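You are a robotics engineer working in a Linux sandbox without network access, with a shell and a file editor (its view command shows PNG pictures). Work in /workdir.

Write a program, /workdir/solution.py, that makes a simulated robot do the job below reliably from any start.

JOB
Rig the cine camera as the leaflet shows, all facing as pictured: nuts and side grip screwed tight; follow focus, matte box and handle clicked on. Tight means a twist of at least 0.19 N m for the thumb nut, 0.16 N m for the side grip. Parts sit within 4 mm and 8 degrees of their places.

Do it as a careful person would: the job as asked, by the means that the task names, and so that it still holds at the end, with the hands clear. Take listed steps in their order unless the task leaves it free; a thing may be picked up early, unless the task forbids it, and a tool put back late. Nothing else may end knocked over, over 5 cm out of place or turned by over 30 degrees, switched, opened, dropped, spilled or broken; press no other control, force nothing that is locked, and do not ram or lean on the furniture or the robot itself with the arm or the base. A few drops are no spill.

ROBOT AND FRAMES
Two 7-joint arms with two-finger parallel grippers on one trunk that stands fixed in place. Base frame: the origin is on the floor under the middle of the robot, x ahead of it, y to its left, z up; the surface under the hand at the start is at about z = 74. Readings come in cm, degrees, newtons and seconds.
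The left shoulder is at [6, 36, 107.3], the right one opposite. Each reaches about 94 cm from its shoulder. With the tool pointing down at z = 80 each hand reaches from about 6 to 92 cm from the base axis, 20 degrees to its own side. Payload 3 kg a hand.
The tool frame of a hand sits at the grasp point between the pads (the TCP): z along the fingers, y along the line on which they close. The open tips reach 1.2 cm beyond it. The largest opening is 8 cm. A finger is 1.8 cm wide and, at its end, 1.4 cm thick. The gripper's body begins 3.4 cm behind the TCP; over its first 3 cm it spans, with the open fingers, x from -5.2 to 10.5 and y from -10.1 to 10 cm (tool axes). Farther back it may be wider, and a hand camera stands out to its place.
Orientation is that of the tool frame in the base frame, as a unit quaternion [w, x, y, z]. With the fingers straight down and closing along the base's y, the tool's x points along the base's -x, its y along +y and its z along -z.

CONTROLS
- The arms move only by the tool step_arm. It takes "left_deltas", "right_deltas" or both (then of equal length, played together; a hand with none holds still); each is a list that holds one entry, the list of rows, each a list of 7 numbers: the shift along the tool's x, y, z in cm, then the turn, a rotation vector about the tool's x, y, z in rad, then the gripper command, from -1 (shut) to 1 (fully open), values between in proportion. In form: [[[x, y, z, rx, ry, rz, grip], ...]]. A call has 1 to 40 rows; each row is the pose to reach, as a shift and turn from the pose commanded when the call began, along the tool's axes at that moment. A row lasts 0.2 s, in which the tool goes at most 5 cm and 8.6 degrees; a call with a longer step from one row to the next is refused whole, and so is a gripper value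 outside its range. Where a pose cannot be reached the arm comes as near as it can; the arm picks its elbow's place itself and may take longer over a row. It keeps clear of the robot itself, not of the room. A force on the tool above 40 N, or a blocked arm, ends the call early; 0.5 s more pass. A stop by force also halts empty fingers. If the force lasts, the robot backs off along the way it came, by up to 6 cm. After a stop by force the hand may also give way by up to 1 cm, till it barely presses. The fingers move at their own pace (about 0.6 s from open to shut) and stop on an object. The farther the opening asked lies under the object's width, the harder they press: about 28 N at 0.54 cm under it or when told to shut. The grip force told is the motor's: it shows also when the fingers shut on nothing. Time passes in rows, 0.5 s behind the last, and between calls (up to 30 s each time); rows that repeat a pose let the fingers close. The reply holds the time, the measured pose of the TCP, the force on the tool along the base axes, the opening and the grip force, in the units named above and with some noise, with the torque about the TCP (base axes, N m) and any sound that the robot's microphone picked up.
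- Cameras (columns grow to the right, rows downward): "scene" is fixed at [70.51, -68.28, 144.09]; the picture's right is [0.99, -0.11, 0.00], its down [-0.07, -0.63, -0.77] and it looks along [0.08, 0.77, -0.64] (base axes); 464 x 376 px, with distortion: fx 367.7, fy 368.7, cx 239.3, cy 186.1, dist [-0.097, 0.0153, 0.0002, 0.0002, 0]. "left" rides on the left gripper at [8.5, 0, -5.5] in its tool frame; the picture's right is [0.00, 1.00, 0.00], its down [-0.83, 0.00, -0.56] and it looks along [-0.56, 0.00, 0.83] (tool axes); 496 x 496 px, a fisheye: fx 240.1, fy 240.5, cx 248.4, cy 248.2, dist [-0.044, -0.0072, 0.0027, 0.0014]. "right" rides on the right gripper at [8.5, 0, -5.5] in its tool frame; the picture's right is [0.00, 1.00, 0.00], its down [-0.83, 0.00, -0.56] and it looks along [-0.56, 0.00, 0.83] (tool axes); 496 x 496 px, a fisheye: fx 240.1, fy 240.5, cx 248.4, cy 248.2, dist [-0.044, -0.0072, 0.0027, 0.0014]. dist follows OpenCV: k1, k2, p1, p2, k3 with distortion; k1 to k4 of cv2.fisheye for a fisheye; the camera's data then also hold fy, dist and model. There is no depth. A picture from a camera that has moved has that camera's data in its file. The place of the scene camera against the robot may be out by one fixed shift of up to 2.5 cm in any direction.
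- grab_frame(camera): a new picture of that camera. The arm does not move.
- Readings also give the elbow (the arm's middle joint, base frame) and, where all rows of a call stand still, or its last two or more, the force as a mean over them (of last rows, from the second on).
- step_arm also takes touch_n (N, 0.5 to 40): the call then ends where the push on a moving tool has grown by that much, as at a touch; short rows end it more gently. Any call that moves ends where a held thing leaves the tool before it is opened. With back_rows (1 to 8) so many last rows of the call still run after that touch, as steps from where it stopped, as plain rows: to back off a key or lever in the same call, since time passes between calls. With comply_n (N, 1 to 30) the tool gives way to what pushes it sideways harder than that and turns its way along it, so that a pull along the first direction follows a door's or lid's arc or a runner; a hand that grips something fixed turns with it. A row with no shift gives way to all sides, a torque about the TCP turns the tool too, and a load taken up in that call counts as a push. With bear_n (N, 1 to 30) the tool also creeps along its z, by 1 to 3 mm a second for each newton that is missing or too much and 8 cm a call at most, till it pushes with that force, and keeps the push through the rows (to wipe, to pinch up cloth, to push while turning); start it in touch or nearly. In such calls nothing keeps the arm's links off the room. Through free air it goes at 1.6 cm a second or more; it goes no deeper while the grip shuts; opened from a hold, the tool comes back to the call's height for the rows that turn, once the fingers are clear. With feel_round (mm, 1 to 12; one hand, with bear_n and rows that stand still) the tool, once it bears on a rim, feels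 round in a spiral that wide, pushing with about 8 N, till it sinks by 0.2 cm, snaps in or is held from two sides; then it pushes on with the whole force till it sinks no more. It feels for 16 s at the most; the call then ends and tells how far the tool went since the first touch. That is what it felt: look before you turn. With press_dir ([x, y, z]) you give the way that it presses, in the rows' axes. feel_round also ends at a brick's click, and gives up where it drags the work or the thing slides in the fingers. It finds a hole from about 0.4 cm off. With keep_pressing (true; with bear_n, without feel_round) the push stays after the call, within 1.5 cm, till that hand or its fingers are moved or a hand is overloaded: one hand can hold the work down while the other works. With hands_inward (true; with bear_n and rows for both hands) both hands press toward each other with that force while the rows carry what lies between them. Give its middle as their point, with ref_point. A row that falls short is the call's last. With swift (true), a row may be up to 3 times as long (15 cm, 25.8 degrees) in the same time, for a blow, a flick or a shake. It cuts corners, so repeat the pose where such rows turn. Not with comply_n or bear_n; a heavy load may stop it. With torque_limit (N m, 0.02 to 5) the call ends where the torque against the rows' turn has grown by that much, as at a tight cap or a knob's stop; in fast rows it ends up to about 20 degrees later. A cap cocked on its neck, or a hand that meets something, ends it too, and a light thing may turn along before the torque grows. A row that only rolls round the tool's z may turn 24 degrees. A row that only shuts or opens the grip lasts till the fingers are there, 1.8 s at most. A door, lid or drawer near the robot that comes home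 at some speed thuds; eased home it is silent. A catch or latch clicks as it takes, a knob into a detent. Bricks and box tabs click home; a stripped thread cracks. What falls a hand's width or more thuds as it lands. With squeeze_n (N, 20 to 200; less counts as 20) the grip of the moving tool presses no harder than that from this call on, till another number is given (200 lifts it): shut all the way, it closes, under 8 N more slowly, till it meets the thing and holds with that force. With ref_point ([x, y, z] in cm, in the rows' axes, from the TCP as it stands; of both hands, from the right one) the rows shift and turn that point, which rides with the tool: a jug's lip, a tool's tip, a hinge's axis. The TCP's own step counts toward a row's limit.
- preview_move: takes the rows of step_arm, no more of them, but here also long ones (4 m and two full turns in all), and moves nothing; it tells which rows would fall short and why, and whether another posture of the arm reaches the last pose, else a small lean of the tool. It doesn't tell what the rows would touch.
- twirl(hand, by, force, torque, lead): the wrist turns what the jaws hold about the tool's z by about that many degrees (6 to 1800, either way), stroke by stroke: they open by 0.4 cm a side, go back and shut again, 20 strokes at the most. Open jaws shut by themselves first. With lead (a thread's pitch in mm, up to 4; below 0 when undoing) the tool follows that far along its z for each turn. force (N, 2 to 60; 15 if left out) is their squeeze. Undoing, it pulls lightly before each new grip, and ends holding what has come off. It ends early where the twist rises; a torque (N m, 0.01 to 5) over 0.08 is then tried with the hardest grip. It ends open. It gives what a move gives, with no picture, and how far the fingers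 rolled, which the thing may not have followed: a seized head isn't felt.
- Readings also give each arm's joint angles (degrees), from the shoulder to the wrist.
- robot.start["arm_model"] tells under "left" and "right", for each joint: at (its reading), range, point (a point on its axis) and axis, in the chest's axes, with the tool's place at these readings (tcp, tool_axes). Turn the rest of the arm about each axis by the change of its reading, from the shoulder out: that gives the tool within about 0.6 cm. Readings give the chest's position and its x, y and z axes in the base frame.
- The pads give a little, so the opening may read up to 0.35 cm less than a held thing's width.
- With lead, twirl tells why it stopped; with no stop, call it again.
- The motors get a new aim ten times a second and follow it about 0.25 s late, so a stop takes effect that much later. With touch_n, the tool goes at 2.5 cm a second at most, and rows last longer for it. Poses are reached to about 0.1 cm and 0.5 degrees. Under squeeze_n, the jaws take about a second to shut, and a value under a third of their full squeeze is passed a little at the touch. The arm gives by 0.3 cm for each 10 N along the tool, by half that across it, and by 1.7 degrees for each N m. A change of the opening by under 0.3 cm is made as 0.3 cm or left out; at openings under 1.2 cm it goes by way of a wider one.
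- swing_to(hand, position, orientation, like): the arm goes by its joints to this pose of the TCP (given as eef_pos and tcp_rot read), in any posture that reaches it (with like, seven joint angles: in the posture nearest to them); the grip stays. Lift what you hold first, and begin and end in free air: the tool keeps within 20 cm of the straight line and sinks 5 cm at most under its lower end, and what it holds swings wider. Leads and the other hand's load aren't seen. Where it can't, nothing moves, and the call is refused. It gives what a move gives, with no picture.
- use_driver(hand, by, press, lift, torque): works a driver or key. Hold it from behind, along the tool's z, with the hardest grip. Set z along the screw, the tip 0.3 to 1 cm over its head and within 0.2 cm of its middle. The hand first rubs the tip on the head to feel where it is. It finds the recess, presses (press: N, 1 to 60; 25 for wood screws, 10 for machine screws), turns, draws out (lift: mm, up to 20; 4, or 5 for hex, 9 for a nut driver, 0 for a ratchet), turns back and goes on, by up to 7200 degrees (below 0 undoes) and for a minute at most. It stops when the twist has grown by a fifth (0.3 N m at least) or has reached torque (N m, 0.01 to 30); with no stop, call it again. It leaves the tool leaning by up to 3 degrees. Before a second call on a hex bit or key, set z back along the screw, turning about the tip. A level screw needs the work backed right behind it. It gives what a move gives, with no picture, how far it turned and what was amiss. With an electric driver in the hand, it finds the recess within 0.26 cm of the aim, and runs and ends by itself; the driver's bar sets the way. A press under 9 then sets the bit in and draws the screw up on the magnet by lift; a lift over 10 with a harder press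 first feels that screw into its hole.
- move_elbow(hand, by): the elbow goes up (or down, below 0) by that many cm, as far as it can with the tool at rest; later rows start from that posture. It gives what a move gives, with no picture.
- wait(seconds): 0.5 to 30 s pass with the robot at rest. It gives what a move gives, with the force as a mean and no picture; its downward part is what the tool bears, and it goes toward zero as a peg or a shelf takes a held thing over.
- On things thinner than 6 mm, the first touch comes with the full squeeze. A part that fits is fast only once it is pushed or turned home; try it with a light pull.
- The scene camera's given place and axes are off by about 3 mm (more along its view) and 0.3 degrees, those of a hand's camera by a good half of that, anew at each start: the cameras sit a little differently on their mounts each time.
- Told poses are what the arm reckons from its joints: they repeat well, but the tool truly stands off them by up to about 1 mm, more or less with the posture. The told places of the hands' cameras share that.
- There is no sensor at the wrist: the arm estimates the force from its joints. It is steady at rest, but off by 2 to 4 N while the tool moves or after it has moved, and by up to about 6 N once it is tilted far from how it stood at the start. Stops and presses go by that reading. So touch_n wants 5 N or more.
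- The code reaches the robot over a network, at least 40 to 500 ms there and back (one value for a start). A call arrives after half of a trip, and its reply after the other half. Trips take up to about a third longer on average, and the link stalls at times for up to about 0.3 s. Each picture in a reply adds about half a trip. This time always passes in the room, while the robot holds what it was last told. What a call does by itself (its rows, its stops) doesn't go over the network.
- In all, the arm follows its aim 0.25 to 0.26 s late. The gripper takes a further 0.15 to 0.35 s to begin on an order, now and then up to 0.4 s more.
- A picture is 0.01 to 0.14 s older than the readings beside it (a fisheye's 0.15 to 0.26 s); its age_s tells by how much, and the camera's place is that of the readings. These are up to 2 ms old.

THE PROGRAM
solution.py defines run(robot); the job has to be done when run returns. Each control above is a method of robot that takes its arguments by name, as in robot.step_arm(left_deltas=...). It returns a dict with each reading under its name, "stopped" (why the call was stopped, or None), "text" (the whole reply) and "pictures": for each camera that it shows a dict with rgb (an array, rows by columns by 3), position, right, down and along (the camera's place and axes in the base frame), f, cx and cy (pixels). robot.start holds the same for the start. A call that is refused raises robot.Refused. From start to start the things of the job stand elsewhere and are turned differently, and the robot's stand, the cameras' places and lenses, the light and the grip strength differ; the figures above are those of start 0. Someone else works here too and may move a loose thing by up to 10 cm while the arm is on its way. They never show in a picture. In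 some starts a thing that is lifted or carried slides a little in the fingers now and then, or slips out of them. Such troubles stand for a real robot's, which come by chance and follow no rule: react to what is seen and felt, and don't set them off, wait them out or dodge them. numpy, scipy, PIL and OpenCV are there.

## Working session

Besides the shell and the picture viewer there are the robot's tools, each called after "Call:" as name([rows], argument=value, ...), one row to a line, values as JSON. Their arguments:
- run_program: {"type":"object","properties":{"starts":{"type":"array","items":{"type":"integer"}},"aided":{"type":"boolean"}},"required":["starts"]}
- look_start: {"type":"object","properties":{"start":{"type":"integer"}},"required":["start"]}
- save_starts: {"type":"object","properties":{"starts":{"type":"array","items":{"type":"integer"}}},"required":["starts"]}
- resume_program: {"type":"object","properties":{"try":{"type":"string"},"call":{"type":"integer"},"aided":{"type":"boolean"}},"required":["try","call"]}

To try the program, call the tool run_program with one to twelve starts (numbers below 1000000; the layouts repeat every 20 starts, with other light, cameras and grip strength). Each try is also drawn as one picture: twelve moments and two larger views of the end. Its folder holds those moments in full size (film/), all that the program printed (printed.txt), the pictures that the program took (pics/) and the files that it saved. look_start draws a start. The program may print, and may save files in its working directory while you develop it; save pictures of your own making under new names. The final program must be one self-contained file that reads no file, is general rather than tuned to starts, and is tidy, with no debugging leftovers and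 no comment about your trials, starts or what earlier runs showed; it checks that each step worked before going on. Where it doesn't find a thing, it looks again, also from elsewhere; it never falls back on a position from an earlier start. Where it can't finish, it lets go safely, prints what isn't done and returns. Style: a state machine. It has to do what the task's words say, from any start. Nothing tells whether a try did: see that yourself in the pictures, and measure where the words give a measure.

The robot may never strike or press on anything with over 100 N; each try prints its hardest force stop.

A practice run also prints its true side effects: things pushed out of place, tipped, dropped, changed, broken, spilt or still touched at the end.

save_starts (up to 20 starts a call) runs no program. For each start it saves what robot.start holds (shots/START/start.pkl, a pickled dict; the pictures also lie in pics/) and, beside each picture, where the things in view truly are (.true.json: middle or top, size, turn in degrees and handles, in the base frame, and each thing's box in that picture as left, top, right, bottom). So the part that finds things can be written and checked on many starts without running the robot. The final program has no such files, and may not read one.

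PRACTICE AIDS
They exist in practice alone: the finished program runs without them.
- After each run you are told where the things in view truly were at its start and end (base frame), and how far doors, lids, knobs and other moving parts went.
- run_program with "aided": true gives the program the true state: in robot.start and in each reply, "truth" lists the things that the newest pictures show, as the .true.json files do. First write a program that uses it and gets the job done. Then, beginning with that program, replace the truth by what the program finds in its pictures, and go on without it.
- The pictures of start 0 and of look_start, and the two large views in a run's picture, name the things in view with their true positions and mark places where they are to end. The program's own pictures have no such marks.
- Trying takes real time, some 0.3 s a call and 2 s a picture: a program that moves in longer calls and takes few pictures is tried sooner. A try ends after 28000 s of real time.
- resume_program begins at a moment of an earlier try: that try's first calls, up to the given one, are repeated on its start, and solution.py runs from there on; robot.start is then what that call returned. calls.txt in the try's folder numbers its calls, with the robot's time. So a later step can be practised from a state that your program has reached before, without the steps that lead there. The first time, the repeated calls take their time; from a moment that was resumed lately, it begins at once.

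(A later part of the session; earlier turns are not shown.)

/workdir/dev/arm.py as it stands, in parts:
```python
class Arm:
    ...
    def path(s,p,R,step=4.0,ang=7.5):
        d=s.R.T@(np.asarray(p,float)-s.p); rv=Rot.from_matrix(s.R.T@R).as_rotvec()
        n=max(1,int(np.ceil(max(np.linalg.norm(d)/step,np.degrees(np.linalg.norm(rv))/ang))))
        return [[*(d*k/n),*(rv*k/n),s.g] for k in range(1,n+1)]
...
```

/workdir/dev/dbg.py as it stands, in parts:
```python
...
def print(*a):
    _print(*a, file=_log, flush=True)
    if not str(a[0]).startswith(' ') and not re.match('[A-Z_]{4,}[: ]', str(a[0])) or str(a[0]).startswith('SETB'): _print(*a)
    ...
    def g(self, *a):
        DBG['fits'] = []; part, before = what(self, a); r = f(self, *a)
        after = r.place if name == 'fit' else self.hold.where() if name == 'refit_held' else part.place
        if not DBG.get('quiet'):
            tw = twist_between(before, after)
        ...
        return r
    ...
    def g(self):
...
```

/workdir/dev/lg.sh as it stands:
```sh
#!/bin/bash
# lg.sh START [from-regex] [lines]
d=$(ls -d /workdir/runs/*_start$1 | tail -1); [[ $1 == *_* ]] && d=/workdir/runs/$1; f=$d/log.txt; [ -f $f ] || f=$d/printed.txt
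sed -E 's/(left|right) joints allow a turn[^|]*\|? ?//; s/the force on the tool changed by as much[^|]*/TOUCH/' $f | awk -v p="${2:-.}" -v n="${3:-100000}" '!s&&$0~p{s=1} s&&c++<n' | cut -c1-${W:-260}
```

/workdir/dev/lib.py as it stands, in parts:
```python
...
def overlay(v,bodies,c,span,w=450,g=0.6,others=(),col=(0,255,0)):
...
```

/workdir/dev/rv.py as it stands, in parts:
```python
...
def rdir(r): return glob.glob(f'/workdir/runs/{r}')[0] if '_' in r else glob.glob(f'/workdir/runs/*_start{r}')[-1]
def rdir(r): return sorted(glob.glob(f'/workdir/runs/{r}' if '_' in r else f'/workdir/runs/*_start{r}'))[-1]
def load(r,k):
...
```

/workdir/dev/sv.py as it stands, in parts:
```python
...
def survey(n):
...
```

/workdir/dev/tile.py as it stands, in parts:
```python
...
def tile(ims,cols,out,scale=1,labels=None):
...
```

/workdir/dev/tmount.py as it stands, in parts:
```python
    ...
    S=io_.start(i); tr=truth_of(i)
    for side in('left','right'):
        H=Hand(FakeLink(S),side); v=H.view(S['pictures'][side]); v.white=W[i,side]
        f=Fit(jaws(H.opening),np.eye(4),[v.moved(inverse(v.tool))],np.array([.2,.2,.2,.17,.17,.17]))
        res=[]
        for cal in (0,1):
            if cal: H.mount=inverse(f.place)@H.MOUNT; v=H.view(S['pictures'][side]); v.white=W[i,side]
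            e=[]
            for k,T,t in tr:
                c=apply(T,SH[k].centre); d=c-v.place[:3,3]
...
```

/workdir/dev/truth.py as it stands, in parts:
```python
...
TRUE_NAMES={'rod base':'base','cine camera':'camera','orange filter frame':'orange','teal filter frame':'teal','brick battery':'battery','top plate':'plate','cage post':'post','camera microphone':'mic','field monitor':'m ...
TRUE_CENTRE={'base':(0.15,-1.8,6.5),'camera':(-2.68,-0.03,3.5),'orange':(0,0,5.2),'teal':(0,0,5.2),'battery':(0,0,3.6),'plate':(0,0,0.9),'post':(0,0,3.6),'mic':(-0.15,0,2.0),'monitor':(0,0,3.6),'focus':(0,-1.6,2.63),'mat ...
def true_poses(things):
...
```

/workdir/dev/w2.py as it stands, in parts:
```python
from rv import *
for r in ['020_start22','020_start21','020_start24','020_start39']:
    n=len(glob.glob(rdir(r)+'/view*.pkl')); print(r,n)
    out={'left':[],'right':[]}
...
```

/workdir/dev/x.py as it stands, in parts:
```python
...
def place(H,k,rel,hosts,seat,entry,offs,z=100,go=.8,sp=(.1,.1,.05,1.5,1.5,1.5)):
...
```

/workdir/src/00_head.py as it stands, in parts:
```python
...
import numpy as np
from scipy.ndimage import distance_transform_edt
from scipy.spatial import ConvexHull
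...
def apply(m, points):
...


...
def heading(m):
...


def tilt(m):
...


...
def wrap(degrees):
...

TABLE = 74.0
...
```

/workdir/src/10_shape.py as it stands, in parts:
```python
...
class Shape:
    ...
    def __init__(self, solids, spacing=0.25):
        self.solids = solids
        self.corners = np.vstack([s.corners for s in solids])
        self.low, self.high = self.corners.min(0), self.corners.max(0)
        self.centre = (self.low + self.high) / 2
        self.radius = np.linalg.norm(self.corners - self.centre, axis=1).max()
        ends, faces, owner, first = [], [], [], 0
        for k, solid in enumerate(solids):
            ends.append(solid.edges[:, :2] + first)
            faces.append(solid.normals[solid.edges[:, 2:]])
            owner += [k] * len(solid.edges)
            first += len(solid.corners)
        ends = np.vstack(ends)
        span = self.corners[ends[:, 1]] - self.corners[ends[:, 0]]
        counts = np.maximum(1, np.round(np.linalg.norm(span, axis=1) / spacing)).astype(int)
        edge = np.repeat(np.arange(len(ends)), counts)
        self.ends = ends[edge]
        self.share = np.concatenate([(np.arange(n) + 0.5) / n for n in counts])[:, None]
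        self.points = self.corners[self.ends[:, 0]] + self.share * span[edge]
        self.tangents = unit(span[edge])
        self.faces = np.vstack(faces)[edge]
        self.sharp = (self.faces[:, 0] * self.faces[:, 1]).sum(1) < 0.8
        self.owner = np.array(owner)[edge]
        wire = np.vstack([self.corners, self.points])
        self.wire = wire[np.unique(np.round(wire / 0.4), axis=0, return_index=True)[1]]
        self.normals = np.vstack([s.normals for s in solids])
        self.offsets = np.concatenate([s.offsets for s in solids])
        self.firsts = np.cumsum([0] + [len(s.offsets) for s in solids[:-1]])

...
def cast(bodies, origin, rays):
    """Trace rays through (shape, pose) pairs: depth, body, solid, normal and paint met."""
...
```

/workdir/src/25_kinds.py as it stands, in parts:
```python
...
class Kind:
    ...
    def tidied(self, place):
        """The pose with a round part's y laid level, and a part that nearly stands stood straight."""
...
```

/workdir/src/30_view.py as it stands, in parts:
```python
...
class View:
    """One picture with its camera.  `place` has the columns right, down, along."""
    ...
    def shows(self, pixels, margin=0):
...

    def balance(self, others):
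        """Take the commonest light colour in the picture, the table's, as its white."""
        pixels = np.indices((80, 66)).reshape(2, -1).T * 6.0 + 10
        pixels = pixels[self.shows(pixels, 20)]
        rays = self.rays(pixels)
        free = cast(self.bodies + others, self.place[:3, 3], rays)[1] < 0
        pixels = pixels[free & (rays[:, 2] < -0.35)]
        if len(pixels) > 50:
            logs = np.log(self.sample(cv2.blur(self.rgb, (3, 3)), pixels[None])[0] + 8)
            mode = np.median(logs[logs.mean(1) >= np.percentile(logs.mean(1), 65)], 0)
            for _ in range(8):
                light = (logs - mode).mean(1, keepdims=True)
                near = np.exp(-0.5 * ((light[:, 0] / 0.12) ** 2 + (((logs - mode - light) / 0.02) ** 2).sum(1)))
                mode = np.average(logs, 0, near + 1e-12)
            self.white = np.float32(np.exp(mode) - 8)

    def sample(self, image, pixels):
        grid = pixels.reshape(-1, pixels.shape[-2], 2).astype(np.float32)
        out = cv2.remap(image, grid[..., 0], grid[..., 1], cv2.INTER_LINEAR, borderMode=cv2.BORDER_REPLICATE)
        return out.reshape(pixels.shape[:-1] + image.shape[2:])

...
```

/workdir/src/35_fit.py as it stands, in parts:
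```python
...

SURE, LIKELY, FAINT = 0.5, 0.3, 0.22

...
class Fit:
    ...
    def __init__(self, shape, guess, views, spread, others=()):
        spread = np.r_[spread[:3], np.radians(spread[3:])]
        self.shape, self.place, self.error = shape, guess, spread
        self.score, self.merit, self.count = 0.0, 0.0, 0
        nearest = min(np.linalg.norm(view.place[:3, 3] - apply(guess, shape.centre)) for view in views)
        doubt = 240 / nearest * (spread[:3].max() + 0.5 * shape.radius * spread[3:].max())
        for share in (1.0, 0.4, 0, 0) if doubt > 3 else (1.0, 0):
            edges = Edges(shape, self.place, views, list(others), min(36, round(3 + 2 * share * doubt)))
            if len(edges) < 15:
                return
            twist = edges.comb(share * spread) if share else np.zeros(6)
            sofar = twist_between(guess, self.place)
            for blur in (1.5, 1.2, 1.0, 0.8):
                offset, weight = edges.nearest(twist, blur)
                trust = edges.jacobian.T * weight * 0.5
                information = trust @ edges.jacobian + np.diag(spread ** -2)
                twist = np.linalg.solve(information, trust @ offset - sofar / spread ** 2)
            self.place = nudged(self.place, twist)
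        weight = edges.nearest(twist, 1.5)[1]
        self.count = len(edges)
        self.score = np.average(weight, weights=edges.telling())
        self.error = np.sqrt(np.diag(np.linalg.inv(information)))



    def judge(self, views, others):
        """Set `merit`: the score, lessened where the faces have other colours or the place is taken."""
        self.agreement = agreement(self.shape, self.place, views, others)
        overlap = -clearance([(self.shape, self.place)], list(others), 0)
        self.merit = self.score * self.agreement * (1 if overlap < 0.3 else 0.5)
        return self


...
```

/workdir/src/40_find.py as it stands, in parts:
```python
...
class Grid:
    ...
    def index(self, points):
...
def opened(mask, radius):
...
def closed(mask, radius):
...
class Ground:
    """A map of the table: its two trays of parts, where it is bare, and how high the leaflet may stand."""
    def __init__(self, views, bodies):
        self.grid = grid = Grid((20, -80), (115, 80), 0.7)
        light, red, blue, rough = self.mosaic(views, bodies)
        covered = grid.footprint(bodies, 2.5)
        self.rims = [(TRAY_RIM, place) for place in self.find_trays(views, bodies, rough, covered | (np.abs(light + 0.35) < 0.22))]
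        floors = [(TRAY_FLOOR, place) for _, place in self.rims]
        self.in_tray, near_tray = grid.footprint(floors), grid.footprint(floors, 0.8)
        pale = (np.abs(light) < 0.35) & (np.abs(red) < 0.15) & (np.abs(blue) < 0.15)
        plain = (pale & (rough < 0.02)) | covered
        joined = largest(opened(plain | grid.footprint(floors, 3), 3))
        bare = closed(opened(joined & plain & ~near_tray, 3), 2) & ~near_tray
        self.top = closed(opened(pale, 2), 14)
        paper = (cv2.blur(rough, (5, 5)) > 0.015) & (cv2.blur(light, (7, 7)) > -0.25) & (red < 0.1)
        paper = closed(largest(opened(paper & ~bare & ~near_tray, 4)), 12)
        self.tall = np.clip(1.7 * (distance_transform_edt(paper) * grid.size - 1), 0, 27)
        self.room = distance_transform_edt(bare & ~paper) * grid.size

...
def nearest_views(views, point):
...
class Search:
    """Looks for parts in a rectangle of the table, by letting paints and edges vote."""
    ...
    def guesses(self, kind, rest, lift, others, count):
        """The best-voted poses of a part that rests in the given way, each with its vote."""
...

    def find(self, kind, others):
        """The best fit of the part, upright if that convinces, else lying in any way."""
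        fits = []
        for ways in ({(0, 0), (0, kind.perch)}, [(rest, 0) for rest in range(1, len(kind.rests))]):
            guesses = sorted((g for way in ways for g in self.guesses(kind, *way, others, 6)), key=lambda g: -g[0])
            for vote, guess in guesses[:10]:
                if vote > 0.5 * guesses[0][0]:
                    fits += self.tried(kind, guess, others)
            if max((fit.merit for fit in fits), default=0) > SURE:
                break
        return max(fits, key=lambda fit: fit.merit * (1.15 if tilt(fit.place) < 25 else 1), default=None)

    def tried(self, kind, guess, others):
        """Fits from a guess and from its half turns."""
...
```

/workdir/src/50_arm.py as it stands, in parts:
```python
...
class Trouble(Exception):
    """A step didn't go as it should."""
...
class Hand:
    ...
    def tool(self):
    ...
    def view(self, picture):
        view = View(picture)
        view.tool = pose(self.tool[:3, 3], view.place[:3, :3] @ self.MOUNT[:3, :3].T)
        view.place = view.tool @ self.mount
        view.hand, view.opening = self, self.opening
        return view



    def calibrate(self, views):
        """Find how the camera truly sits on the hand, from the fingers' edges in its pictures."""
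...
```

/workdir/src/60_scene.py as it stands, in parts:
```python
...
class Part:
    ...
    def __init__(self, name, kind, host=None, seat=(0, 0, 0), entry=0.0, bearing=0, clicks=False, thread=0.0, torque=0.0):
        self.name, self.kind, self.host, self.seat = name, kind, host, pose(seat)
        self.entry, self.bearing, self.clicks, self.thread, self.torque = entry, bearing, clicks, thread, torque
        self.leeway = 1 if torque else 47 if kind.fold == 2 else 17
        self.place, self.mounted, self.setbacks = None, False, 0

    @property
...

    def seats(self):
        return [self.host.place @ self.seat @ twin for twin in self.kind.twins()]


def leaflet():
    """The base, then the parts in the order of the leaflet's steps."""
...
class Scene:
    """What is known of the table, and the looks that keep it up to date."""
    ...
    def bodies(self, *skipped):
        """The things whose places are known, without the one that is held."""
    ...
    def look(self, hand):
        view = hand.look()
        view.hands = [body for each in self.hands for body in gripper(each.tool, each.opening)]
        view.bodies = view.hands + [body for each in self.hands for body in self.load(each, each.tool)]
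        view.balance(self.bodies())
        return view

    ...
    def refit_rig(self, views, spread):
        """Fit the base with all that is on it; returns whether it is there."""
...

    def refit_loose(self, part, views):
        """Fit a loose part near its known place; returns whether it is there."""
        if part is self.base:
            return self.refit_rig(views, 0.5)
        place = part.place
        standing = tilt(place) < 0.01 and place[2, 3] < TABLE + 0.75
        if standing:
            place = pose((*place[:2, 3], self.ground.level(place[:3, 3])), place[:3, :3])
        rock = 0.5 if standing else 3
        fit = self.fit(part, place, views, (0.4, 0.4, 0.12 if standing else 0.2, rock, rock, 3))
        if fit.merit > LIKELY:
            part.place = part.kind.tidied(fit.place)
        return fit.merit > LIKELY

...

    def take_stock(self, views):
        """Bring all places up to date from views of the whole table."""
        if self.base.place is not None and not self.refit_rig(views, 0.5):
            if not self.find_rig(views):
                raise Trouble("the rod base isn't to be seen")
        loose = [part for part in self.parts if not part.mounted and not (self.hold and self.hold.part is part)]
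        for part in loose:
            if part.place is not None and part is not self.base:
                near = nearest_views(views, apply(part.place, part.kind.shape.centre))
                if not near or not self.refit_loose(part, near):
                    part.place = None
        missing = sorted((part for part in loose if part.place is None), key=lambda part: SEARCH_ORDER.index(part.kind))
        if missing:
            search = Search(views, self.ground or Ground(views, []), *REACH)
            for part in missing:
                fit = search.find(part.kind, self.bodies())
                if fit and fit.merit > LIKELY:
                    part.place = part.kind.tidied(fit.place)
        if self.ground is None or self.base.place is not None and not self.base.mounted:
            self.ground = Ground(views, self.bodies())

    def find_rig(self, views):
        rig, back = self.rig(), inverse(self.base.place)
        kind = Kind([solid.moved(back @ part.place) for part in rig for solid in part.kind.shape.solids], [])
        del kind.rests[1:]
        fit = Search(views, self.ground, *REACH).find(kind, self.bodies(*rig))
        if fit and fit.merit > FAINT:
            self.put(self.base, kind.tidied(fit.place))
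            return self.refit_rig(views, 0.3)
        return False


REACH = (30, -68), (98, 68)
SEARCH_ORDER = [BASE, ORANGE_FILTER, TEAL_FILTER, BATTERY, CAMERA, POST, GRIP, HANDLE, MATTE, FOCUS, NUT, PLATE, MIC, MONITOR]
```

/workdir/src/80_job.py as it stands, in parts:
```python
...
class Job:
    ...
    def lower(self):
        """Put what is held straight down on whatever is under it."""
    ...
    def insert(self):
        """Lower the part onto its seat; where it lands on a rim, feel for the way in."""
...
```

View /workdir/v/a.png

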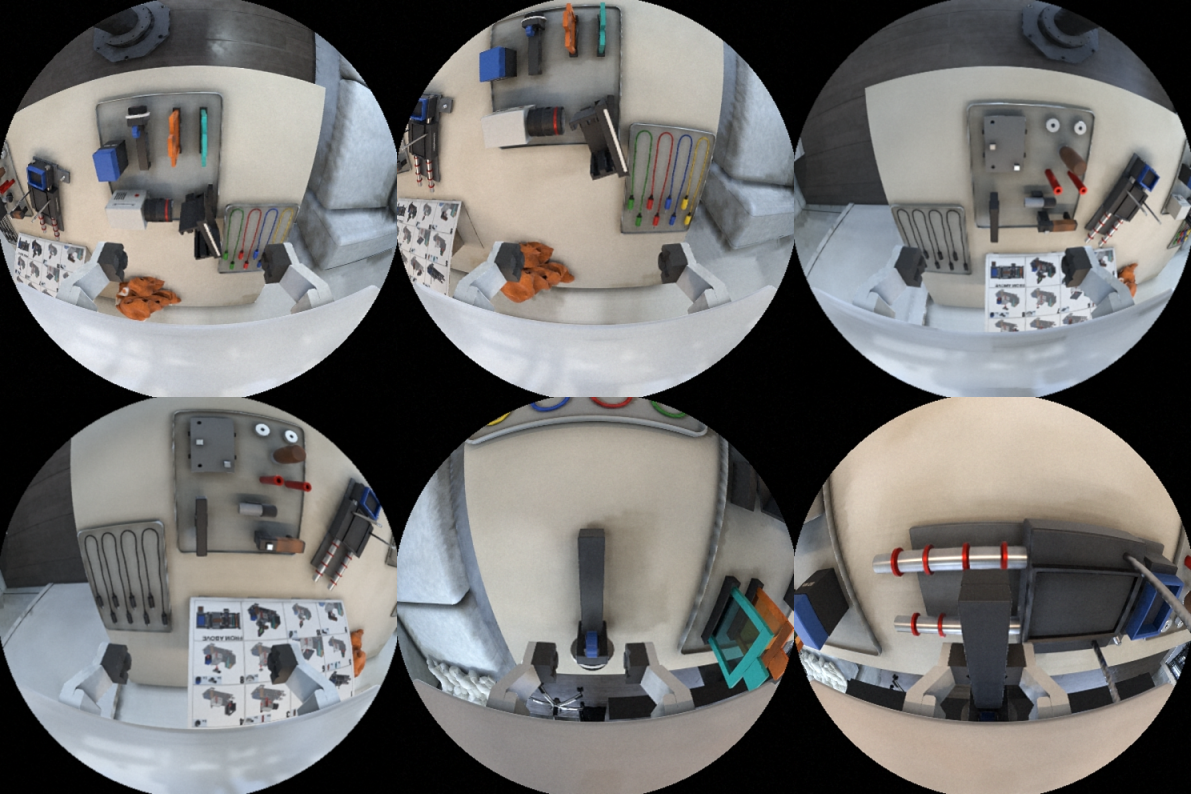

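```bash
cd /workdir && for s in 21 22 24 39; do echo == $s; W=420 dev/lg.sh $s 'SCREW' 9; done; grep -l -i twirl runs/01[0-7]*/calls.txt; 
```

```text
== 21
SCREW: side grip t165 cpu21
   #76 t216 r n0 {'hand': 'right', 'by': 720, 'force': 20, 'torque': 0.3, 'lead': 1.5} -> [46.08, -18.15, 84.43] w4.11 F[0, 0, 0] fingers rolled: 720.0 | strokes: 5
   #77 t268 r n0 {'hand': 'right', 'by': 720, 'force': 20, 'torque': 0.3, 'lead': 1.5} -> [46.13, -18.19, 84.33] w4.11 F[0, 1, 1] fingers rolled: 720.0 | strokes: 5
   #78 t314 r n0 {'hand': 'right', 'by': 720, 'force': 20, 'torque': 0.3, 'lead': 1.5} -> [46.17, -18.24, 85.07] w0.00 F[0, 1, 1] stops so far: 1, the hardest at 40 N | stopped: the force on the tool passed its limit at 40 N (the readings are from after the stop); the commanded pose is now the measured one | fingers rolled: 392.0 | strokes: 3
   #79 t316 r n0 {'hand': 'right', 'by': 720, 'force': 20, 'torque': 0.3, 'lead': 1.5} -> [46.16, -18.24, 85.07] w0.00 F[0, 1, 0] stops so far: 1, the hardest at 40 N | fingers rolled: 0.0 | strokes: 0 | stopped: the jaws are shut, and hold nothing
   #80 t319 r n0 {'hand': 'right', 'by': 720, 'force': 20, 'torque': 0.3, 'lead': 1.5} -> [46.16, -18.24, 85.07] w0.00 F[0, 1, 0] stops so far: 1, the hardest at 40 N | fingers rolled: 0.0 | strokes: 0 | stopped: the jaws are shut, and hold nothing
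   #81 t321 r n0 {'hand': 'right', 'by': 720, 'force': 20, 'torque': 0.3, 'lead': 1.5} -> [46.17, -18.24, 85.07] w0.00 F[0, 1, 0] stops so far: 1, the hardest at 40 N | fingers rolled: 0.0 | strokes: 0 | stopped: the jaws are shut, and hold nothing
   #82 t323 r n0 {'hand': 'right', 'by': 720, 'force': 20, 'torque': 0.3, 'lead': 1.5} -> [46.17, -18.24, 85.07] w0.00 F[0, 1, 0] stops so far: 1, the hardest at 40 N | fingers rolled: 0.0 | strokes: 0 | stopped: the jaws are shut, and hold nothing
   #83 t325 r n0 {'hand': 'right', 'by': 720, 'force': 20, 'torque': 0.3, 'lead': 1.5} -> [46.17, -18.24, 85.07] w0.00 F[0, 1, 0] stops so far: 1, the hardest at 40 N | fingers rolled: 0.0 | strokes: 0 | stopped: the jaws are shut, and hold nothing
== 22
SCREW: side grip t212 cpu37
   #93 t262 r n0 {'hand': 'right', 'by': 720, 'force': 20, 'torque': 0.3, 'lead': 1.5} -> [46.77, -11.87, 84.13] w4.15 F[2, 1, 0] fingers rolled: 720.0 | strokes: 5
   #94 t321 r n0 {'hand': 'right', 'by': 720, 'force': 20, 'torque': 0.3, 'lead': 1.5} -> [46.75, -11.89, 84.01] w4.12 F[1, -1, 0] fingers rolled: 680.0 | strokes: 6 | stopped: it turns too hard, or the strokes slip, at about 0.27 N m
   #95 t352 r n0 {'hand': 'right', 'by': 720, 'force': 20, 'torque': 0.3, 'lead': 1.5} -> [46.76, -11.87, 84.21] w4.10 F[0, 0, 0] fingers rolled: 156.0 | strokes: 4 | stopped: the twist at the wrist rose to the torque asked for
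     height 0.30
RELEASE: side grip t352 cpu37
   #96 t353 r n1  -> [46.76, -11.87, 84.21] w4.89 F[0, 0, 0] 
   #97 t356 r n7  -> [46.75, -11.69, 91.21] w4.89 F[2, -1, 0] 
   #98 view 28 right
== 24
SCREW: side grip t183 cpu25
   #78 t234 r n0 {'hand': 'right', 'by': 720, 'force': 20, 'torque': 0.3, 'lead': 1.5} -> [50.93, -9.1, 84.36] w4.12 F[-1, 0, 0] fingers rolled: 720.0 | strokes: 6
   #79 t286 r n0 {'hand': 'right', 'by': 720, 'force': 20, 'torque': 0.3, 'lead': 1.5} -> [50.84, -9.09, 84.4] w4.08 F[0, 1, 1] fingers rolled: 720.0 | strokes: 6
   #80 t318 r n0 {'hand': 'right', 'by': 720, 'force': 20, 'torque': 0.3, 'lead': 1.5} -> [50.79, -9.18, 84.99] w0.00 F[2, 0, 2] fingers rolled: 154.0 | strokes: 3 | stopped: the grip shut on nothing
   #81 t320 r n0 {'hand': 'right', 'by': 720, 'force': 20, 'torque': 0.3, 'lead': 1.5} -> [50.79, -9.18, 85.0] w0.00 F[2, 0, 2] fingers rolled: 0.0 | strokes: 0 | stopped: the jaws are shut, and hold nothing
   #82 t322 r n0 {'hand': 'right', 'by': 720, 'force': 20, 'torque': 0.3, 'lead': 1.5} -> [50.79, -9.18, 85.0] w0.00 F[2, 0, 2] fingers rolled: 0.0 | strokes: 0 | stopped: the jaws are shut, and hold nothing
   #83 t324 r n0 {'hand': 'right', 'by': 720, 'force': 20, 'torque': 0.3, 'lead': 1.5} -> [50.79, -9.18, 85.0] w0.00 F[2, 0, 2] fingers rolled: 0.0 | strokes: 0 | stopped: the jaws are shut, and hold nothing
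   #84 t326 r n0 {'hand': 'right', 'by': 720, 'force': 20, 'torque': 0.3, 'lead': 1.5} -> [50.79, -9.18, 85.0] w0.00 F[2, 0, 2] fingers rolled: 0.0 | strokes: 0 | stopped: the jaws are shut, and hold nothing
   #85 t329 r n0 {'hand': 'right', 'by': 720, 'force': 20, 'torque': 0.3, 'lead': 1.5} -> [50.79, -9.18, 85.0] w0.00 F[2, 0, 2] fingers rolled: 0.0 | strokes: 0 | stopped: the jaws are shut, and hold nothing
== 39
SCREW: side grip t178 cpu24
   #77 t230 r n0 {'hand': 'right', 'by': 720, 'force': 20, 'torque': 0.3, 'lead': 1.5} -> [46.84, -10.41, 84.33] w4.12 F[0, 0, -1] fingers rolled: 720.0 | strokes: 5
   #78 t283 r n0 {'hand': 'right', 'by': 720, 'force': 20, 'torque': 0.3, 'lead': 1.5} -> [46.83, -10.39, 84.29] w4.09 F[0, 1, 1] fingers rolled: 720.0 | strokes: 5
   #79 t342 r n0 {'hand': 'right', 'by': 720, 'force': 20, 'torque': 0.3, 'lead': 1.5} -> [46.78, -10.34, 85.11] w0.00 F[0, 0, -2] stops so far: 1, the hardest at 40 N | stopped: the force on the tool passed its limit at 40 N (the readings are from after the stop); the commanded pose is now the measured one | fingers rolled: 486.0 | strokes: 5
   #80 t344 r n0 {'hand': 'right', 'by': 720, 'force': 20, 'torque': 0.3, 'lead': 1.5} -> [46.82, -10.33, 85.11] w0.00 F[0, 0, -1] stops so far: 1, the hardest at 40 N | fingers rolled: 0.0 | strokes: 0 | stopped: the jaws are shut, and hold nothing
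   #81 t346 r n0 {'hand': 'right', 'by': 720, 'force': 20, 'torque': 0.3, 'lead': 1.5} -> [46.82, -10.32, 85.1] w0.00 F[0, 0, -1] stops so far: 1, the hardest at 40 N | fingers rolled: 0.0 | strokes: 0 | stopped: the jaws are shut, and hold nothing
   #82 t348 r n0 {'hand': 'right', 'by': 720, 'force': 20, 'torque': 0.3, 'lead': 1.5} -> [46.82, -10.32, 85.1] w0.00 F[0, 0, -1] stops so far: 1, the hardest at 40 N | fingers rolled: 0.0 | strokes: 0 | stopped: the jaws are shut, and hold nothing
   #83 t350 r n0 {'hand': 'right', 'by': 720, 'force': 20, 'torque': 0.3, 'lead': 1.5} -> [46.82, -10.33, 85.11] w0.00 F[0, 0, -1] stops so far: 1, the hardest at 40 N | fingers rolled: 0.0 | strokes: 0 | stopped: the jaws are shut, and hold nothing
   #84 t353 r n0 {'hand': 'right', 'by': 720, 'force': 20, 'torque': 0.3, 'lead': 1.5} -> [46.82, -10.33, 85.1] w0.00 F[0, 0, -1] stops so far: 1, the hardest at 40 N | fingers rolled: 0.0 | strokes: 0 | stopped: the jaws are shut, and hold nothing
runs/014_start14/calls.txt
runs/015_start14/calls.txt
runs/016_start14/calls.txt
runs/017_start14/calls.txt
```

```bash
cd /workdir && for d in $(grep -l -i twirl runs/01[0-7]*/calls.txt | xargs -n1 dirname); do echo == $d; grep -i -E 'twirl|stroke|rolled' $d/printed.txt | cut -c1-330 | tail -8; grep -i twirl $d/calls.txt | tail -4 | cut -c1-200; done
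```

```text
== runs/014_start14
twirl 90 yaw 120 > 30 dt 7.3 [ 46.31 -16.36  82.31] F [ 0.  -0.6  0.1] T [0.08, -0.18, 0.08] w 4.38 0.0  ['fingers rolled: 90.0', 'strokes: 2']
twirl 130 yaw 121 > 350 dt 8.4 [ 46.41 -16.33  82.31] F [-1.2 -2.2  0.5] T [0.27, -0.17, 0.09] w 4.38 0.2  ['fingers rolled: 130.0', 'strokes: 2']
twirl 170 yaw 120 > 3 dt 18.1 [ 46.34 -16.13  82.17] F [-0.9 -1.4 -0.2] T [0.1, -0.18, 0.12] w 4.38 0.1  ['fingers rolled: 170.0', 'strokes: 3']
twirl 300 yaw 121 > 337 dt 39.0 [ 47.3  -15.96  82.19] F [ 0.1 -0.9  0.2] T [0.17, 0.02, 0.09] w 4.37 0.0  ['fingers rolled: 300.0', 'strokes: 6']
183 238.2 s twirl
186 248.4 s twirl
189 268.7 s twirl
192 309.7 s twirl
== runs/015_start14
twirl yaw 119 > 8 dt 8.1 [ 46.37 -16.28  82.32] F [-0.3 -1.7  1. ] T [0.2, -0.13, 0.01] w 4.38 0.0  ['fingers rolled: 110.0', 'strokes: 2']
twirl yaw 118 > 8 dt 8.2 [ 46.29 -16.31  82.31] F [ 0.1 -1.1  0.7] T [0.05, -0.08, 0.04] w 4.28 0.0  ['fingers rolled: 110.0', 'strokes: 2']
twirl yaw 118 > 8 dt 8.1 [ 46.4  -16.27  82.27] F [-0.3 -1.7  0.3] T [0.2, -0.17, 0.21] w 4.28 0.0  ['fingers rolled: 110.0', 'strokes: 2']
twirl yaw 118 > 8 dt 8.1 [ 46.31 -16.28  82.26] F [ 0.4 -1.7  0.8] T [0.18, -0.09, 0.17] w 4.27 0.2  ['fingers rolled: 110.0', 'strokes: 2']
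twirl yaw 118 > 8 dt 7.8 [ 46.24 -16.3   82.25] F [ 0.  -1.1  1.1] T [0.28, -0.14, 0.13] w 4.27 0.0  ['fingers rolled: 110.0', 'strokes: 2']
twirl yaw 118 > 8 dt 8.1 [ 46.31 -16.3   82.22] F [-0.5 -1.3  1.6] T [0.23, -0.16, 0.14] w 4.27 0.1  ['fingers rolled: 110.0', 'strokes: 2']
twirl yaw 118 > 348 dt 17.5 [ 46.42 -16.27  82.29] F [-1.  -2.9  1.7] T [0.37, -0.15, 0.05] w 4.27 0.2 the twist at the wrist rose to the torque asked for ['fingers rolled: 77.0', 'strokes: 3', 'stopped: the twist at the wrist rose to the torque asked for']
dict_keys(['stopped', 'text', 't', 'left_eef_pos', 'left_tcp_rot', 'left_wrist_force', 'left_mean force', 'left_ft_torque', 'left_grip_width', 'left_gripper_force', 'left_joint angles', 'left_elbow', 'right_eef_pos', 'right_tcp_rot', 'right_wrist_force', 'right_mean force', 'right_ft_torque', 'right_grip_width', 'right_gripper_f
193 288.2 s twirl
195 297.9 s twirl
197 307.9 s twirl
199 327.3 s twirl
== runs/016_start14
193 288.2 s twirl
195 297.9 s twirl
197 307.9 s twirl
199 327.3 s twirl
== runs/017_start14
193 288.2 s twirl
195 297.9 s twirl
197 307.9 s twirl
199 327.3 s twirl
```

```bash
cd /workdir && export OMP_NUM_THREADS=1 OPENBLAS_NUM_THREADS=1 && cat > dev/w3.py <<'E'
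from rv import *
for r in ['020_start22','020_start21','020_start24','020_start39']:
    vs=[load(r,k) for k in range(8)]; g=Ground(vs,[]); n=len(glob.glob(rdir(r)+'/view*.pkl')); out=[]
    for k in range(min(n,40)):
        v=load(r,k); px=np.indices((80,66)).reshape(2,-1).T*6.+10; px=px[v.shows(px,20)]; rays=v.rays(px); eye=v.place[:3,3]
        ok=(cast(v.bodies+[p.body for p in v.parts if p.place is not None],eye,rays)[1]<0)&(rays[:,2]<-.35)
        px,rays=px[ok],rays[ok]; sp=eye+rays*((TABLE-eye[2])/rays[:,2:]); at=g.grid.index(sp)
        L=np.log(v.sample(v.rgb,px[None])[0]+8); a,b=g.room[at]>1,g.in_tray[at]
        if a.sum()>20 and b.sum()>20:
            d=np.median(L[b],0)-np.median(L[a],0); out.append('%d(%d,%d):%.2f/%+.0f/%+.0f w%+.2f'%(k,a.sum(),b.sum(),d.mean(),100*(d[0]-d[1]),100*(d[2]-d[1]),(np.log(v.white+8)-np.median(L[a],0)).mean()))
        else: out.append('%d(%d,%d)'%(k,a.sum(),b.sum()))
    print(r,' '.join(out))
E
python3 dev/w3.py
```

```text
020_start22 0(839,212):-0.52/+0/+5 w-0.01 1(868,413):-0.52/-2/+2 w-0.02 2(913,196):-0.59/-2/+0 w-0.02 3(912,293):-0.55/-1/+2 w-0.02 4(729,624):-0.46/+0/+2 w-0.02 5(386,689):-0.49/-1/+5 w+0.18 6(652,486):-0.59/+1/+3 w-0.02 7(860,519):-0.56/+3/+4 w-0.04 8(782,76):-0.57/+2/-1 w-0.08 9(423,235):-0.54/+0/+2 w+0.01 10(260,0) 11(1103,119):-0.41/+0/+1 w+0.01 12(1033,137):-0.38/+1/+3 w+0.01 13(1069,80):-0.17/+2/-2 w-0.04 14(526,1) 15(461,0) 16(568,11) 17(784,229):-0.50/+1/+6 w-0.01 18(805,422):-0.52/-2/+4 w-0.01 19(901,160):-0.58/-4/+4 w-0.01 20(786,255):-0.51/-2/+1 w+0.01 21(689,609):-0.44/-1/+2 w-0.01 22(376,652):-0.50/-0/+4 w-0.06 23(572,438):-0.61/-2/+3 w-0.01 24(777,487):-0.53/+1/+3 w-0.00 25(639,861):-0.45/+0/+4 w-0.01 26(897,404):-0.43/+1/+1 w+0.01 27(976,379):-0.40/+2/+1 w+0.01 28(716,411):-0.36/+1/-2 w-0.00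 29(276,1406):-0.43/+0/+3 w-0.17 30(840,351):-0.47/+3/-1 w-0.02 31(881,352):-0.44/+3/-0 w-0.02 32(926,338):-0.40/+3/-1 w-0.00 33(242,1502):-0.36/+2/+0 w-0.19 34(772,230):-0.49/-2/+2 w-0.01 35(815,419):-0.53/-2/+3 w-0.01 36(880,160):-0.56/-4/+3 w-0.01 37(772,221):-0.41/-0/+3 w+0.02 38(685,525):-0.41/+2/+1 w-0.03 39(375,603):-0.43/+0/+1 w-0.09
020_start21 0(797,296):-0.48/-1/-1 w-0.00 1(1019,563):-0.47/-1/+0 w-0.05 2(1032,294):-0.56/-2/+2 w-0.01 3(776,251):-0.61/+4/+2 w-0.04 4(696,659):-0.44/-2/+2 w-0.10 5(602,728):-0.47/-4/+5 w-0.02 6(961,375):-0.55/-3/+3 w-0.02 7(652,477):-0.51/-1/+1 w-0.05 8(882,16) 9(615,265):-0.37/+2/-3 w+0.12 10(134,24):-0.40/-1/-4 w+0.07 11(671,503):-0.50/-5/+5 w-0.05 12(812,482):-0.48/-5/+5 w-0.03 13(1386,306):-0.52/-5/+4 w-0.02 14(460,1) 15(495,0) 16(416,12) 17(526,907):-0.38/-1/+1 w-0.07 18(545,484):-0.34/-0/-0 w-0.01 19(595,484):-0.30/+0/-0 w+0.01 20(754,294):-0.48/+1/-1 w-0.00 21(1008,557):-0.47/+1/+1 w-0.08 22(996,274):-0.54/-3/+0 w-0.01 23(698,192):-0.49/+3/+1 w+0.00 24(642,519):-0.30/+0/+3 w-0.08 25(601,580):-0.38/-6/+5 w-0.00 26(901,307):-0.44/-4/+4 w-0.02 27(577,381):-0.39/-4/+2 w+0.01 28(512,520):-0.32/-0/+0 w-0.02 29(746,296):-0.47/-0/-1 w+0.00 30(1007,557):-0.47/+2/+2 w-0.05 31(996,275):-0.54/-2/+1 w-0.01 32(704,202):-0.51/+1/+1 w+0.00 33(629,519):-0.23/-2/+1 w-0.04 34(599,576):-0.37/-5/+5 w+0.01 35(910,307):-0.43/-4/+3 w-0.01 36(622,381):-0.41/-4/+4 w+0.02 37(215,376):-0.41/-2/+3 w-0.25 38(763,291):-0.46/+1/-1 w-0.00 39(1005,549):-0.48/+0/+1 w-0.01
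020_start24 0(670,204):-0.45/+1/-1 w-0.02 1(905,413):-0.45/+0/+0 w-0.02 2(864,325):-0.58/+1/+1 w-0.03 3(634,312):-0.57/-1/+1 w-0.04 4(609,513):-0.47/+1/+2 w-0.03 5(668,720):-0.48/+0/+4 w-0.05 6(721,645):-0.54/-2/+2 w-0.03 7(534,509):-0.49/+2/+4 w-0.04 8(581,52):-0.49/-4/+3 w-0.02 9(527,263):-0.49/+2/-0 w+0.05 10(194,0) 11(1196,22):-0.48/-1/-5 w-0.01 12(996,42):-0.43/+1/-0 w-0.02 13(1136,0) 14(274,1) 15(275,0) 16(260,12) 17(473,861):-0.41/+1/-1 w-0.03 18(414,432):-0.34/+0/+1 w-0.00 19(400,444):-0.32/+0/+1 w+0.01 20(612,178):-0.41/-1/+0 w-0.02 21(806,400):-0.46/-1/+1 w-0.02 22(821,266):-0.52/-1/+3 w-0.01 23(517,248):-0.44/-4/+2 w-0.07 24(594,391):-0.37/+2/-1 w-0.03 25(668,558):-0.38/+1/+1 w-0.04 26(673,510):-0.45/-3/+2 w-0.01 27(504,399):-0.37/+1/-1 w-0.02 28(385,523):-0.38/-1/+0 w-0.04 29(611,177):-0.42/+1/+1 w-0.03 30(803,400):-0.47/+0/+1 w-0.02 31(809,267):-0.51/-2/+2 w-0.01 32(513,256):-0.46/-3/+1 w-0.06 33(578,376):-0.35/+1/-1 w-0.02 34(669,550):-0.38/-0/-1 w-0.05 35(687,506):-0.44/-3/+2 w-0.01 36(543,399):-0.39/-1/+0 w-0.03 37(496,118):-0.46/+6/+6 w-0.02 38(751,398):-0.46/+2/+1 w-0.01 39(593,172):-0.46/-1/+0 w-0.01
020_start39 0(780,228):-0.47/+0/+2 w-0.02 1(801,453):-0.47/-0/+1 w-0.02 2(956,217):-0.56/-1/+1 w-0.02 3(956,304):-0.55/-2/+0 w-0.02 4(713,647):-0.47/-4/+5 w-0.04 5(559,614):-0.46/-3/+6 w-0.10 6(903,461):-0.50/-1/+2 w-0.02 7(934,555):-0.51/-2/+2 w-0.02 8(806,150):-0.48/-4/+5 w-0.01 9(1112,231):-0.31/+1/-1 w+0.09 10(198,0) 11(1126,141):-0.32/-1/+2 w+0.00 12(957,175):-0.33/+0/+2 w+0.00 13(845,104):-0.15/+1/-2 w-0.03 14(194,8) 15(128,0) 16(238,24):-0.36/-1/+4 w+0.06 17(588,872):-0.40/-1/+1 w+0.00 18(861,506):-0.31/-1/+1 w+0.01 19(934,492):-0.30/-1/+0 w+0.01 20(659,215):-0.42/-1/+4 w-0.02 21(727,450):-0.50/-1/+1 w-0.01 22(792,196):-0.56/-2/-0 w-0.01 23(691,233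):-0.43/-1/+0 w+0.05 24(610,506):-0.33/+0/-1 w-0.03 25(529,463):-0.38/-3/+1 w-0.09 26(675,358):-0.44/-3/+2 w+0.02 27(714,438):-0.35/-2/+1 w+0.03 28(832,408):-0.33/+0/+1 w+0.02 29(656,216):-0.43/-0/+4 w-0.02 30(730,451):-0.49/-1/+0 w-0.01 31(795,193):-0.55/-3/+3 w-0.01 32(701,239):-0.42/+0/+1 w+0.06 33(609,507):-0.32/-1/-1 w-0.03 34(534,451):-0.36/-4/+2 w-0.08 35(673,348):-0.42/-3/+2 w+0.02 36(739,436):-0.33/-2/+2 w+0.06 37(669,317):-0.33/+0/+1 w+0.04 38(642,347):-0.23/+3/-2 w+0.08
```

```bash
cd /workdir && export OMP_NUM_THREADS=1 OPENBLAS_NUM_THREADS=1 && python3 - <<'E'
import sys; sys.path.insert(0,'dev'); from sub import *
sub('10_shape.py','wire = np.vstack([self.corners, self.points])','wire = np.vstack([self.corners, self.points, [solid.corners.mean(0) for solid in solids]])')
cut('30_view.py','    def balance(self, others):','    def sample(','''    def balance(self, others, ground=None):
        """Take the table's colour as white: what its bare part shows or, with no map yet, the commonest light one."""
        eye = self.place[:3, 3]
        pixels = np.indices((80, 66)).reshape(2, -1).T * 6.0 + 10
        pixels = pixels[self.shows(pixels, 20) & (self.rays(pixels)[:, 2] < -0.35)]
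        pixels = pixels[cast(self.bodies + others, eye, self.rays(pixels))[1] < 0]
        if len(pixels) < 50:
            return
        rays = self.rays(pixels)
        logs = np.log(self.sample(cv2.blur(self.rgb, (3, 3)), pixels[None])[0] + 8)
        table = logs.mean(1) >= np.percentile(logs.mean(1), 65)
        if ground:
            bare = ground.room[ground.grid.index(eye + rays * (TABLE - eye[2]) / rays[:, 2:])] > 1
            table = bare if bare.sum() > 50 else table
        self.white = np.float32(np.exp(np.median(logs[table], 0)) - 8)

''')
sub('00_head.py','import distance_transform_edt','import binary_fill_holes, distance_transform_edt')
sub('40_find.py','self.top = closed(opened(pale, 2), 14)','self.top = binary_fill_holes(closed(opened(pale, 2) | self.in_tray, 14))',
'''    def find(self, kind, others):
        """The best fit of the part, upright if that convinces, else lying in any way."""
        fits = []''','''    def find(self, kind, others, doubted=()):
        """The best fit of the part, upright if that convinces, else lying in any way; doubted places rank lower."""
        def rank(fit):
            suspect = any(np.linalg.norm(apply(fit.place, kind.shape.centre) - spot) < 2 for spot in doubted)
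            return fit.merit * (1.15 if tilt(fit.place) < 25 else 1) * (0.6 if suspect else 1)

        fits = []''',
'''            if max((fit.merit for fit in fits), default=0) > SURE:
                break
        return max(fits, key=lambda fit: fit.merit * (1.15 if tilt(fit.place) < 25 else 1), default=None)''',
'''            if max(map(rank, fits), default=0) > 1.15 * SURE:
                break
        return max(fits, key=rank, default=None)''')
sub('35_fit.py','(1 if overlap < 0.3 else 0.5)','(1 if overlap < 0.3 else 0.4)','''information)))



''','''information)))

''')
sub('50_arm.py','''        return view



''','''        return view

''')
sub('60_scene.py','view.balance(self.bodies())','view.balance(self.bodies(), self.ground)',
'''        self.place, self.mounted, self.setbacks = None, False, 0
''','''        self.place, self.mounted, self.setbacks, self.doubted = None, False, 0, []
''',
'''    def seats(self):''','''    def doubt(self):
        """Forget the part's place, so that it is searched for anew."""
        self.doubted = self.doubted[-2:] + [apply(self.place, self.kind.shape.centre)]
        self.place = None

    def seats(self):''')
cut('60_scene.py','    def take_stock(self, views):','    def find_rig','''    def take_stock(self, views):
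        """Bring all places up to date from views of the whole table."""
        if self.ground is None:
            rough = Ground(views, [])
            for view in views:
                view.balance([], rough)
        ground = self.ground or Ground(views, [])
        if self.base.place is not None and not self.refit_rig(views, 0.5) and not self.find_rig(views):
            raise Trouble("the rod base isn't to be seen")
        loose = [part for part in self.parts if not part.mounted and not (self.hold and self.hold.part is part)]
        for part in loose:
            if part.place is not None and part is not self.base:
                near = nearest_views(views, apply(part.place, part.kind.shape.centre))
                if not near or not self.refit_loose(part, near, CLEAR):
                    part.place = None
        missing = sorted((part for part in loose if part.place is None), key=lambda part: SEARCH_ORDER.index(part.kind))
        search = missing and Search(views, ground, *REACH)
        for need in (CLEAR, LIKELY):
            for part in missing:
                fit = part.place is None and search.find(part.kind, self.bodies(), part.doubted)
                if fit and fit.merit > need:
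                    part.place = part.kind.tidied(fit.place)
        if self.ground is None or not self.base.mounted:
            self.ground = Ground(views, self.bodies())

''')
sub('60_scene.py','def refit_loose(self, part, views):','def refit_loose(self, part, views, need=LIKELY):','''        if fit.merit > LIKELY:
            part.place = part.kind.tidied(fit.place)
        return fit.merit > LIKELY''','''        if fit.merit > need:
            part.place = part.kind.tidied(fit.place)
        return fit.merit > need''')
sub('35_fit.py','SURE, LIKELY, FAINT = 0.5, 0.3, 0.22','SURE, CLEAR, LIKELY, FAINT = 0.5, 0.42, 0.3, 0.22')
E
cat > dev/t11.py <<'E'
# take_stock on survey data: t11.py 22 23 020_start22 ...
from sv import *
import rv
KEY={'teal filter':'teal filter frame','orange filter':'orange filter frame','battery':'brick battery','microphone':'camera microphone'}
def data(a):
    if '_' not in a: return survey(int(a))
    vs=[rv.load(a,k) for k in range(8)]; th=[]
    for v in vs:
        v.balance([])
        for t in v.truth:
            if not any(t['name']==u['name'] and np.abs(np.array(t['centre'])-u['centre']).max()<.3 for u in th): th.append(t)
    return vs,th
def conv(v):
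    w=View.__new__(View); w.__dict__.update(v.__dict__); return w
tot=[]
for a in sys.argv[1:]:
    vs,th=data(a); vs=[conv(v) for v in vs]; tr=true_poses(th); t0=time.time()
    sc=Scene.__new__(Scene); sc.parts=leaflet(); sc.base=sc.parts[0]; sc.ground=sc.hold=None
    sc.take_stock(vs); dt=time.time()-t0; line=[]
    for p in sc.parts:
        k=TRUE_NAMES[KEY.get(p.name,p.name)]
        if p.place is None: line.append('!!%s None'%k); continue
        c=apply(p.place,TRUE_CENTRE[k]); K=p.kind
        e=min(((np.linalg.norm(apply(T,TRUE_CENTRE[k])-c),abs(wrap(heading(T)-heading(p.place))) if t<20 and K.fold==1 else 0,abs(t-tilt(p.place))) for n,T,t in tr if n==k),default=(9,9,9))
        bad=e[0]>.4 or e[1]>4 or e[2]>4
        f=sc.fit(p,p.place,nearest_views(vs,c),(.05,.05,.05,.5,.5,.5)); tot.append((f.score,f.agreement))
        if bad or f.merit<.5: line.append('%s%s %.0f*%.0f%s'%('!!' if bad else '',k[:3],100*f.score,100*f.agreement,' (%.1f %.0f %.0f)'%e if bad else ''))
    print(a,'%.0fs'%dt,', '.join(line),flush=True)
print(np.mean(tot,0))
E
cat > dev/r11.sh <<'E'
export OMP_NUM_THREADS=1 OPENBLAS_NUM_THREADS=1; (python3 dev/t11.py 22 23 24 28 29 30 020_start21 020_start22 > /tmp/a.txt 2>&1 &  python3 dev/t11.py 32 33 35 38 39 20 020_start24 020_start39 > /tmp/b.txt 2>&1; wait); cat /tmp/a.txt /tmp/b.txt
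E
time bash dev/r11.sh
```

```text
22 16s bas 57*76, ora 59*84, !!mic 64*90 (0.4 1 0)
23 15s bas 55*75
24 18s bas 56*80, cam 54*90, ora 55*79
28 15s bas 57*79, cam 54*84, tea 57*86, ora 57*78
29 14s bas 58*79, foc 65*75, ora 59*84
30 22s bas 55*74, cam 53*82, tea 57*86, ora 57*81
020_start21 15s !!bas 58*80 (0.4 1 0), !!gri 60*93 (0.5 0 0), !!pos 69*85 (0.6 0 0), !!pos 72*84 (0.5 0 0), !!cam 68*89 (0.4 0 0), !!mat 76*89 (0.4 0 0), ora 56*83, !!pla 48*97 (23.1 78 0), !!nut 77*95 (0.5 0 0), !!nut 75*89 (0.6 0 0), !!mic 62*97 (0.6 1 0), !!bat 82*94 (0.4 0 0), !!han 63*90 (0.7 0 0), !!mon 79*99 (0.7 1 0)
020_start22 17s bas 49*75, !!foc 68*80 (0.5 0 0), !!cam 64*88 (0.5 0 0), !!mat 72*88 (0.5 0 0), !!tea 75*93 (0.4 0 0), !!ora 58*84 (0.5 0 0), !!bat 79*92 (0.4 0 0)
[0.67913407 0.8887397 ]
32 23s bas 54*78, cam 53*87, tea 55*87, ora 54*82, !!mic 74*98 (0.5 1 0)
33 21s bas 51*77, cam 50*81, tea 58*85, ora 55*85, !!mic 58*89 (0.4 2 0)
35 19s bas 56*75, cam 54*80, ora 61*78
38 18s bas 59*76, cam 52*79, ora 59*83
39 18s bas 54*75, foc 61*80, ora 54*79
20 17s bas 55*75, cam 58*86, tea 57*86, ora 55*82
020_start24 19s bas 58*81, cam 52*89, ora 53*78
020_start39 22s !!bas 53*74 (0.4 0 0), foc 61*80, ora 55*80, !!mic 62*92 (0.5 0 0)
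[0.6660554  0.88601779]
real	2m46.409s
user	5m5.733s
sys	0m1.094s
```

```bash
cd /workdir && export OMP_NUM_THREADS=1 OPENBLAS_NUM_THREADS=1 && python3 - <<'E'
import sys; sys.path.insert(0,'dev'); from sub import *
sub('/workdir/dev/t11.py','''    return vs,th
def conv''','''    for side in('left','right'):
        h=Hand.__new__(Hand); h.mount=Hand.MOUNT; own=[conv(v) for v in vs if v.d['side']==side]
        for v in own: v.hand=h; v.opening=v.d['hands'][side=='right'][1]
        h.calibrate(own)
        for v in vs:
            if v.d['side']==side: v.place=v.tool@h.mount
    return vs,th
def conv''','for a in sys.argv[1:]:\n','for a in sys.argv[1:]*(__name__=="__main__"):\n','print(np.mean(tot,0))','if tot: print(np.mean(tot,0))')
E
cat > dev/g6.py <<'E'
from t11 import *
vs,th=data(sys.argv[1]); vs=[conv(v) for v in vs]; K=KINDS[sys.argv[2]]
print([(np.round(T[:3,3],1),round(heading(T)),t) for n,T,t in true_poses(th) if n==sys.argv[2]])
g=Ground(vs,[])
for v in vs: v.balance([],g)
S=Search(vs,Ground(vs,[]),*REACH); ims=[]
for lift in {0,K.perch}:
  for vote,g in S.guesses(K,0,lift,[],4):
    fs=S.tried(K,g,[]); print('%.3f'%vote,np.round(g[:3,3],1),[('%.2f*%.2f'%(f.score,f.agreement),np.round(f.place[:3,3],1),round(tilt(f.place))) for f in fs],[vs.index(v) for v in nearest_views(vs,g[:3,3])])
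    if fs:
        f=max(fs,key=lambda f:f.merit); v=nearest_views(vs,g[:3,3])[0]; ims.append(overlay(v,[(K.shape,f.place)],f.place[:3,3],20,300,others=v.bodies))
tile(ims,4,'v/a.png')
E
python3 dev/g6.py 020_start21 plate
```

```text
[(array([ 51.3, -49.7,  75.1]), -169, 11)]
0.395 [ 46.  -39.   74.2] [('0.27*0.88', array([ 46.6, -39.4,  74.8]), 9), ('0.25*0.86', array([ 46.6, -39.4,  74.8]), 11)] [4, 5, 7]
0.355 [ 69.5 -61.   74.2] [('0.49*0.97', array([ 70.2, -61.4,  73.8]), 4), ('0.40*0.97', array([ 70.3, -61.5,  73.7]), 5)] [5, 4, 6, 7]
0.354 [ 71.  -57.   74.2] [('0.47*0.96', array([ 71.5, -57.2,  74.3]), 17), ('0.46*0.96', array([ 71.5, -57. ,  74.6]), 16)] [5, 4, 6, 7]
0.352 [ 46.  -44.   74.2] [('0.26*0.85', array([ 46.5, -44.1,  74.4]), 11), ('0.24*0.90', array([ 46.5, -44.2,  74.5]), 13)] [4, 5, 7]
0.397 [ 46.  -39.   75.1] [('0.28*0.88', array([ 46.5, -39.4,  75.4]), 7), ('0.25*0.85', array([ 46.6, -39.4,  75.2]), 11)] [4, 5, 7]
0.350 [ 46.  -44.   75.1] [('0.35*0.86', array([ 46.4, -43.4,  75. ]), 5), ('0.21*0.92', array([ 46.4, -43.4,  75.1]), 7)] [4, 5, 7]
0.347 [48.  -3.5 75.1] [('0.37*0.76', array([47.8, -3.5, 75.4]), 8), ('0.34*0.66', array([47.5, -4.1, 75.7]), 1)] [7, 6, 3, 2]
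0.345 [ 71.  -56.5  75.1] [('0.48*0.96', array([ 71.1, -57.6,  75.7]), 13), ('0.45*0.96', array([ 71.1, -57.8,  75.6]), 13)] [5, 4, 6, 7]
```

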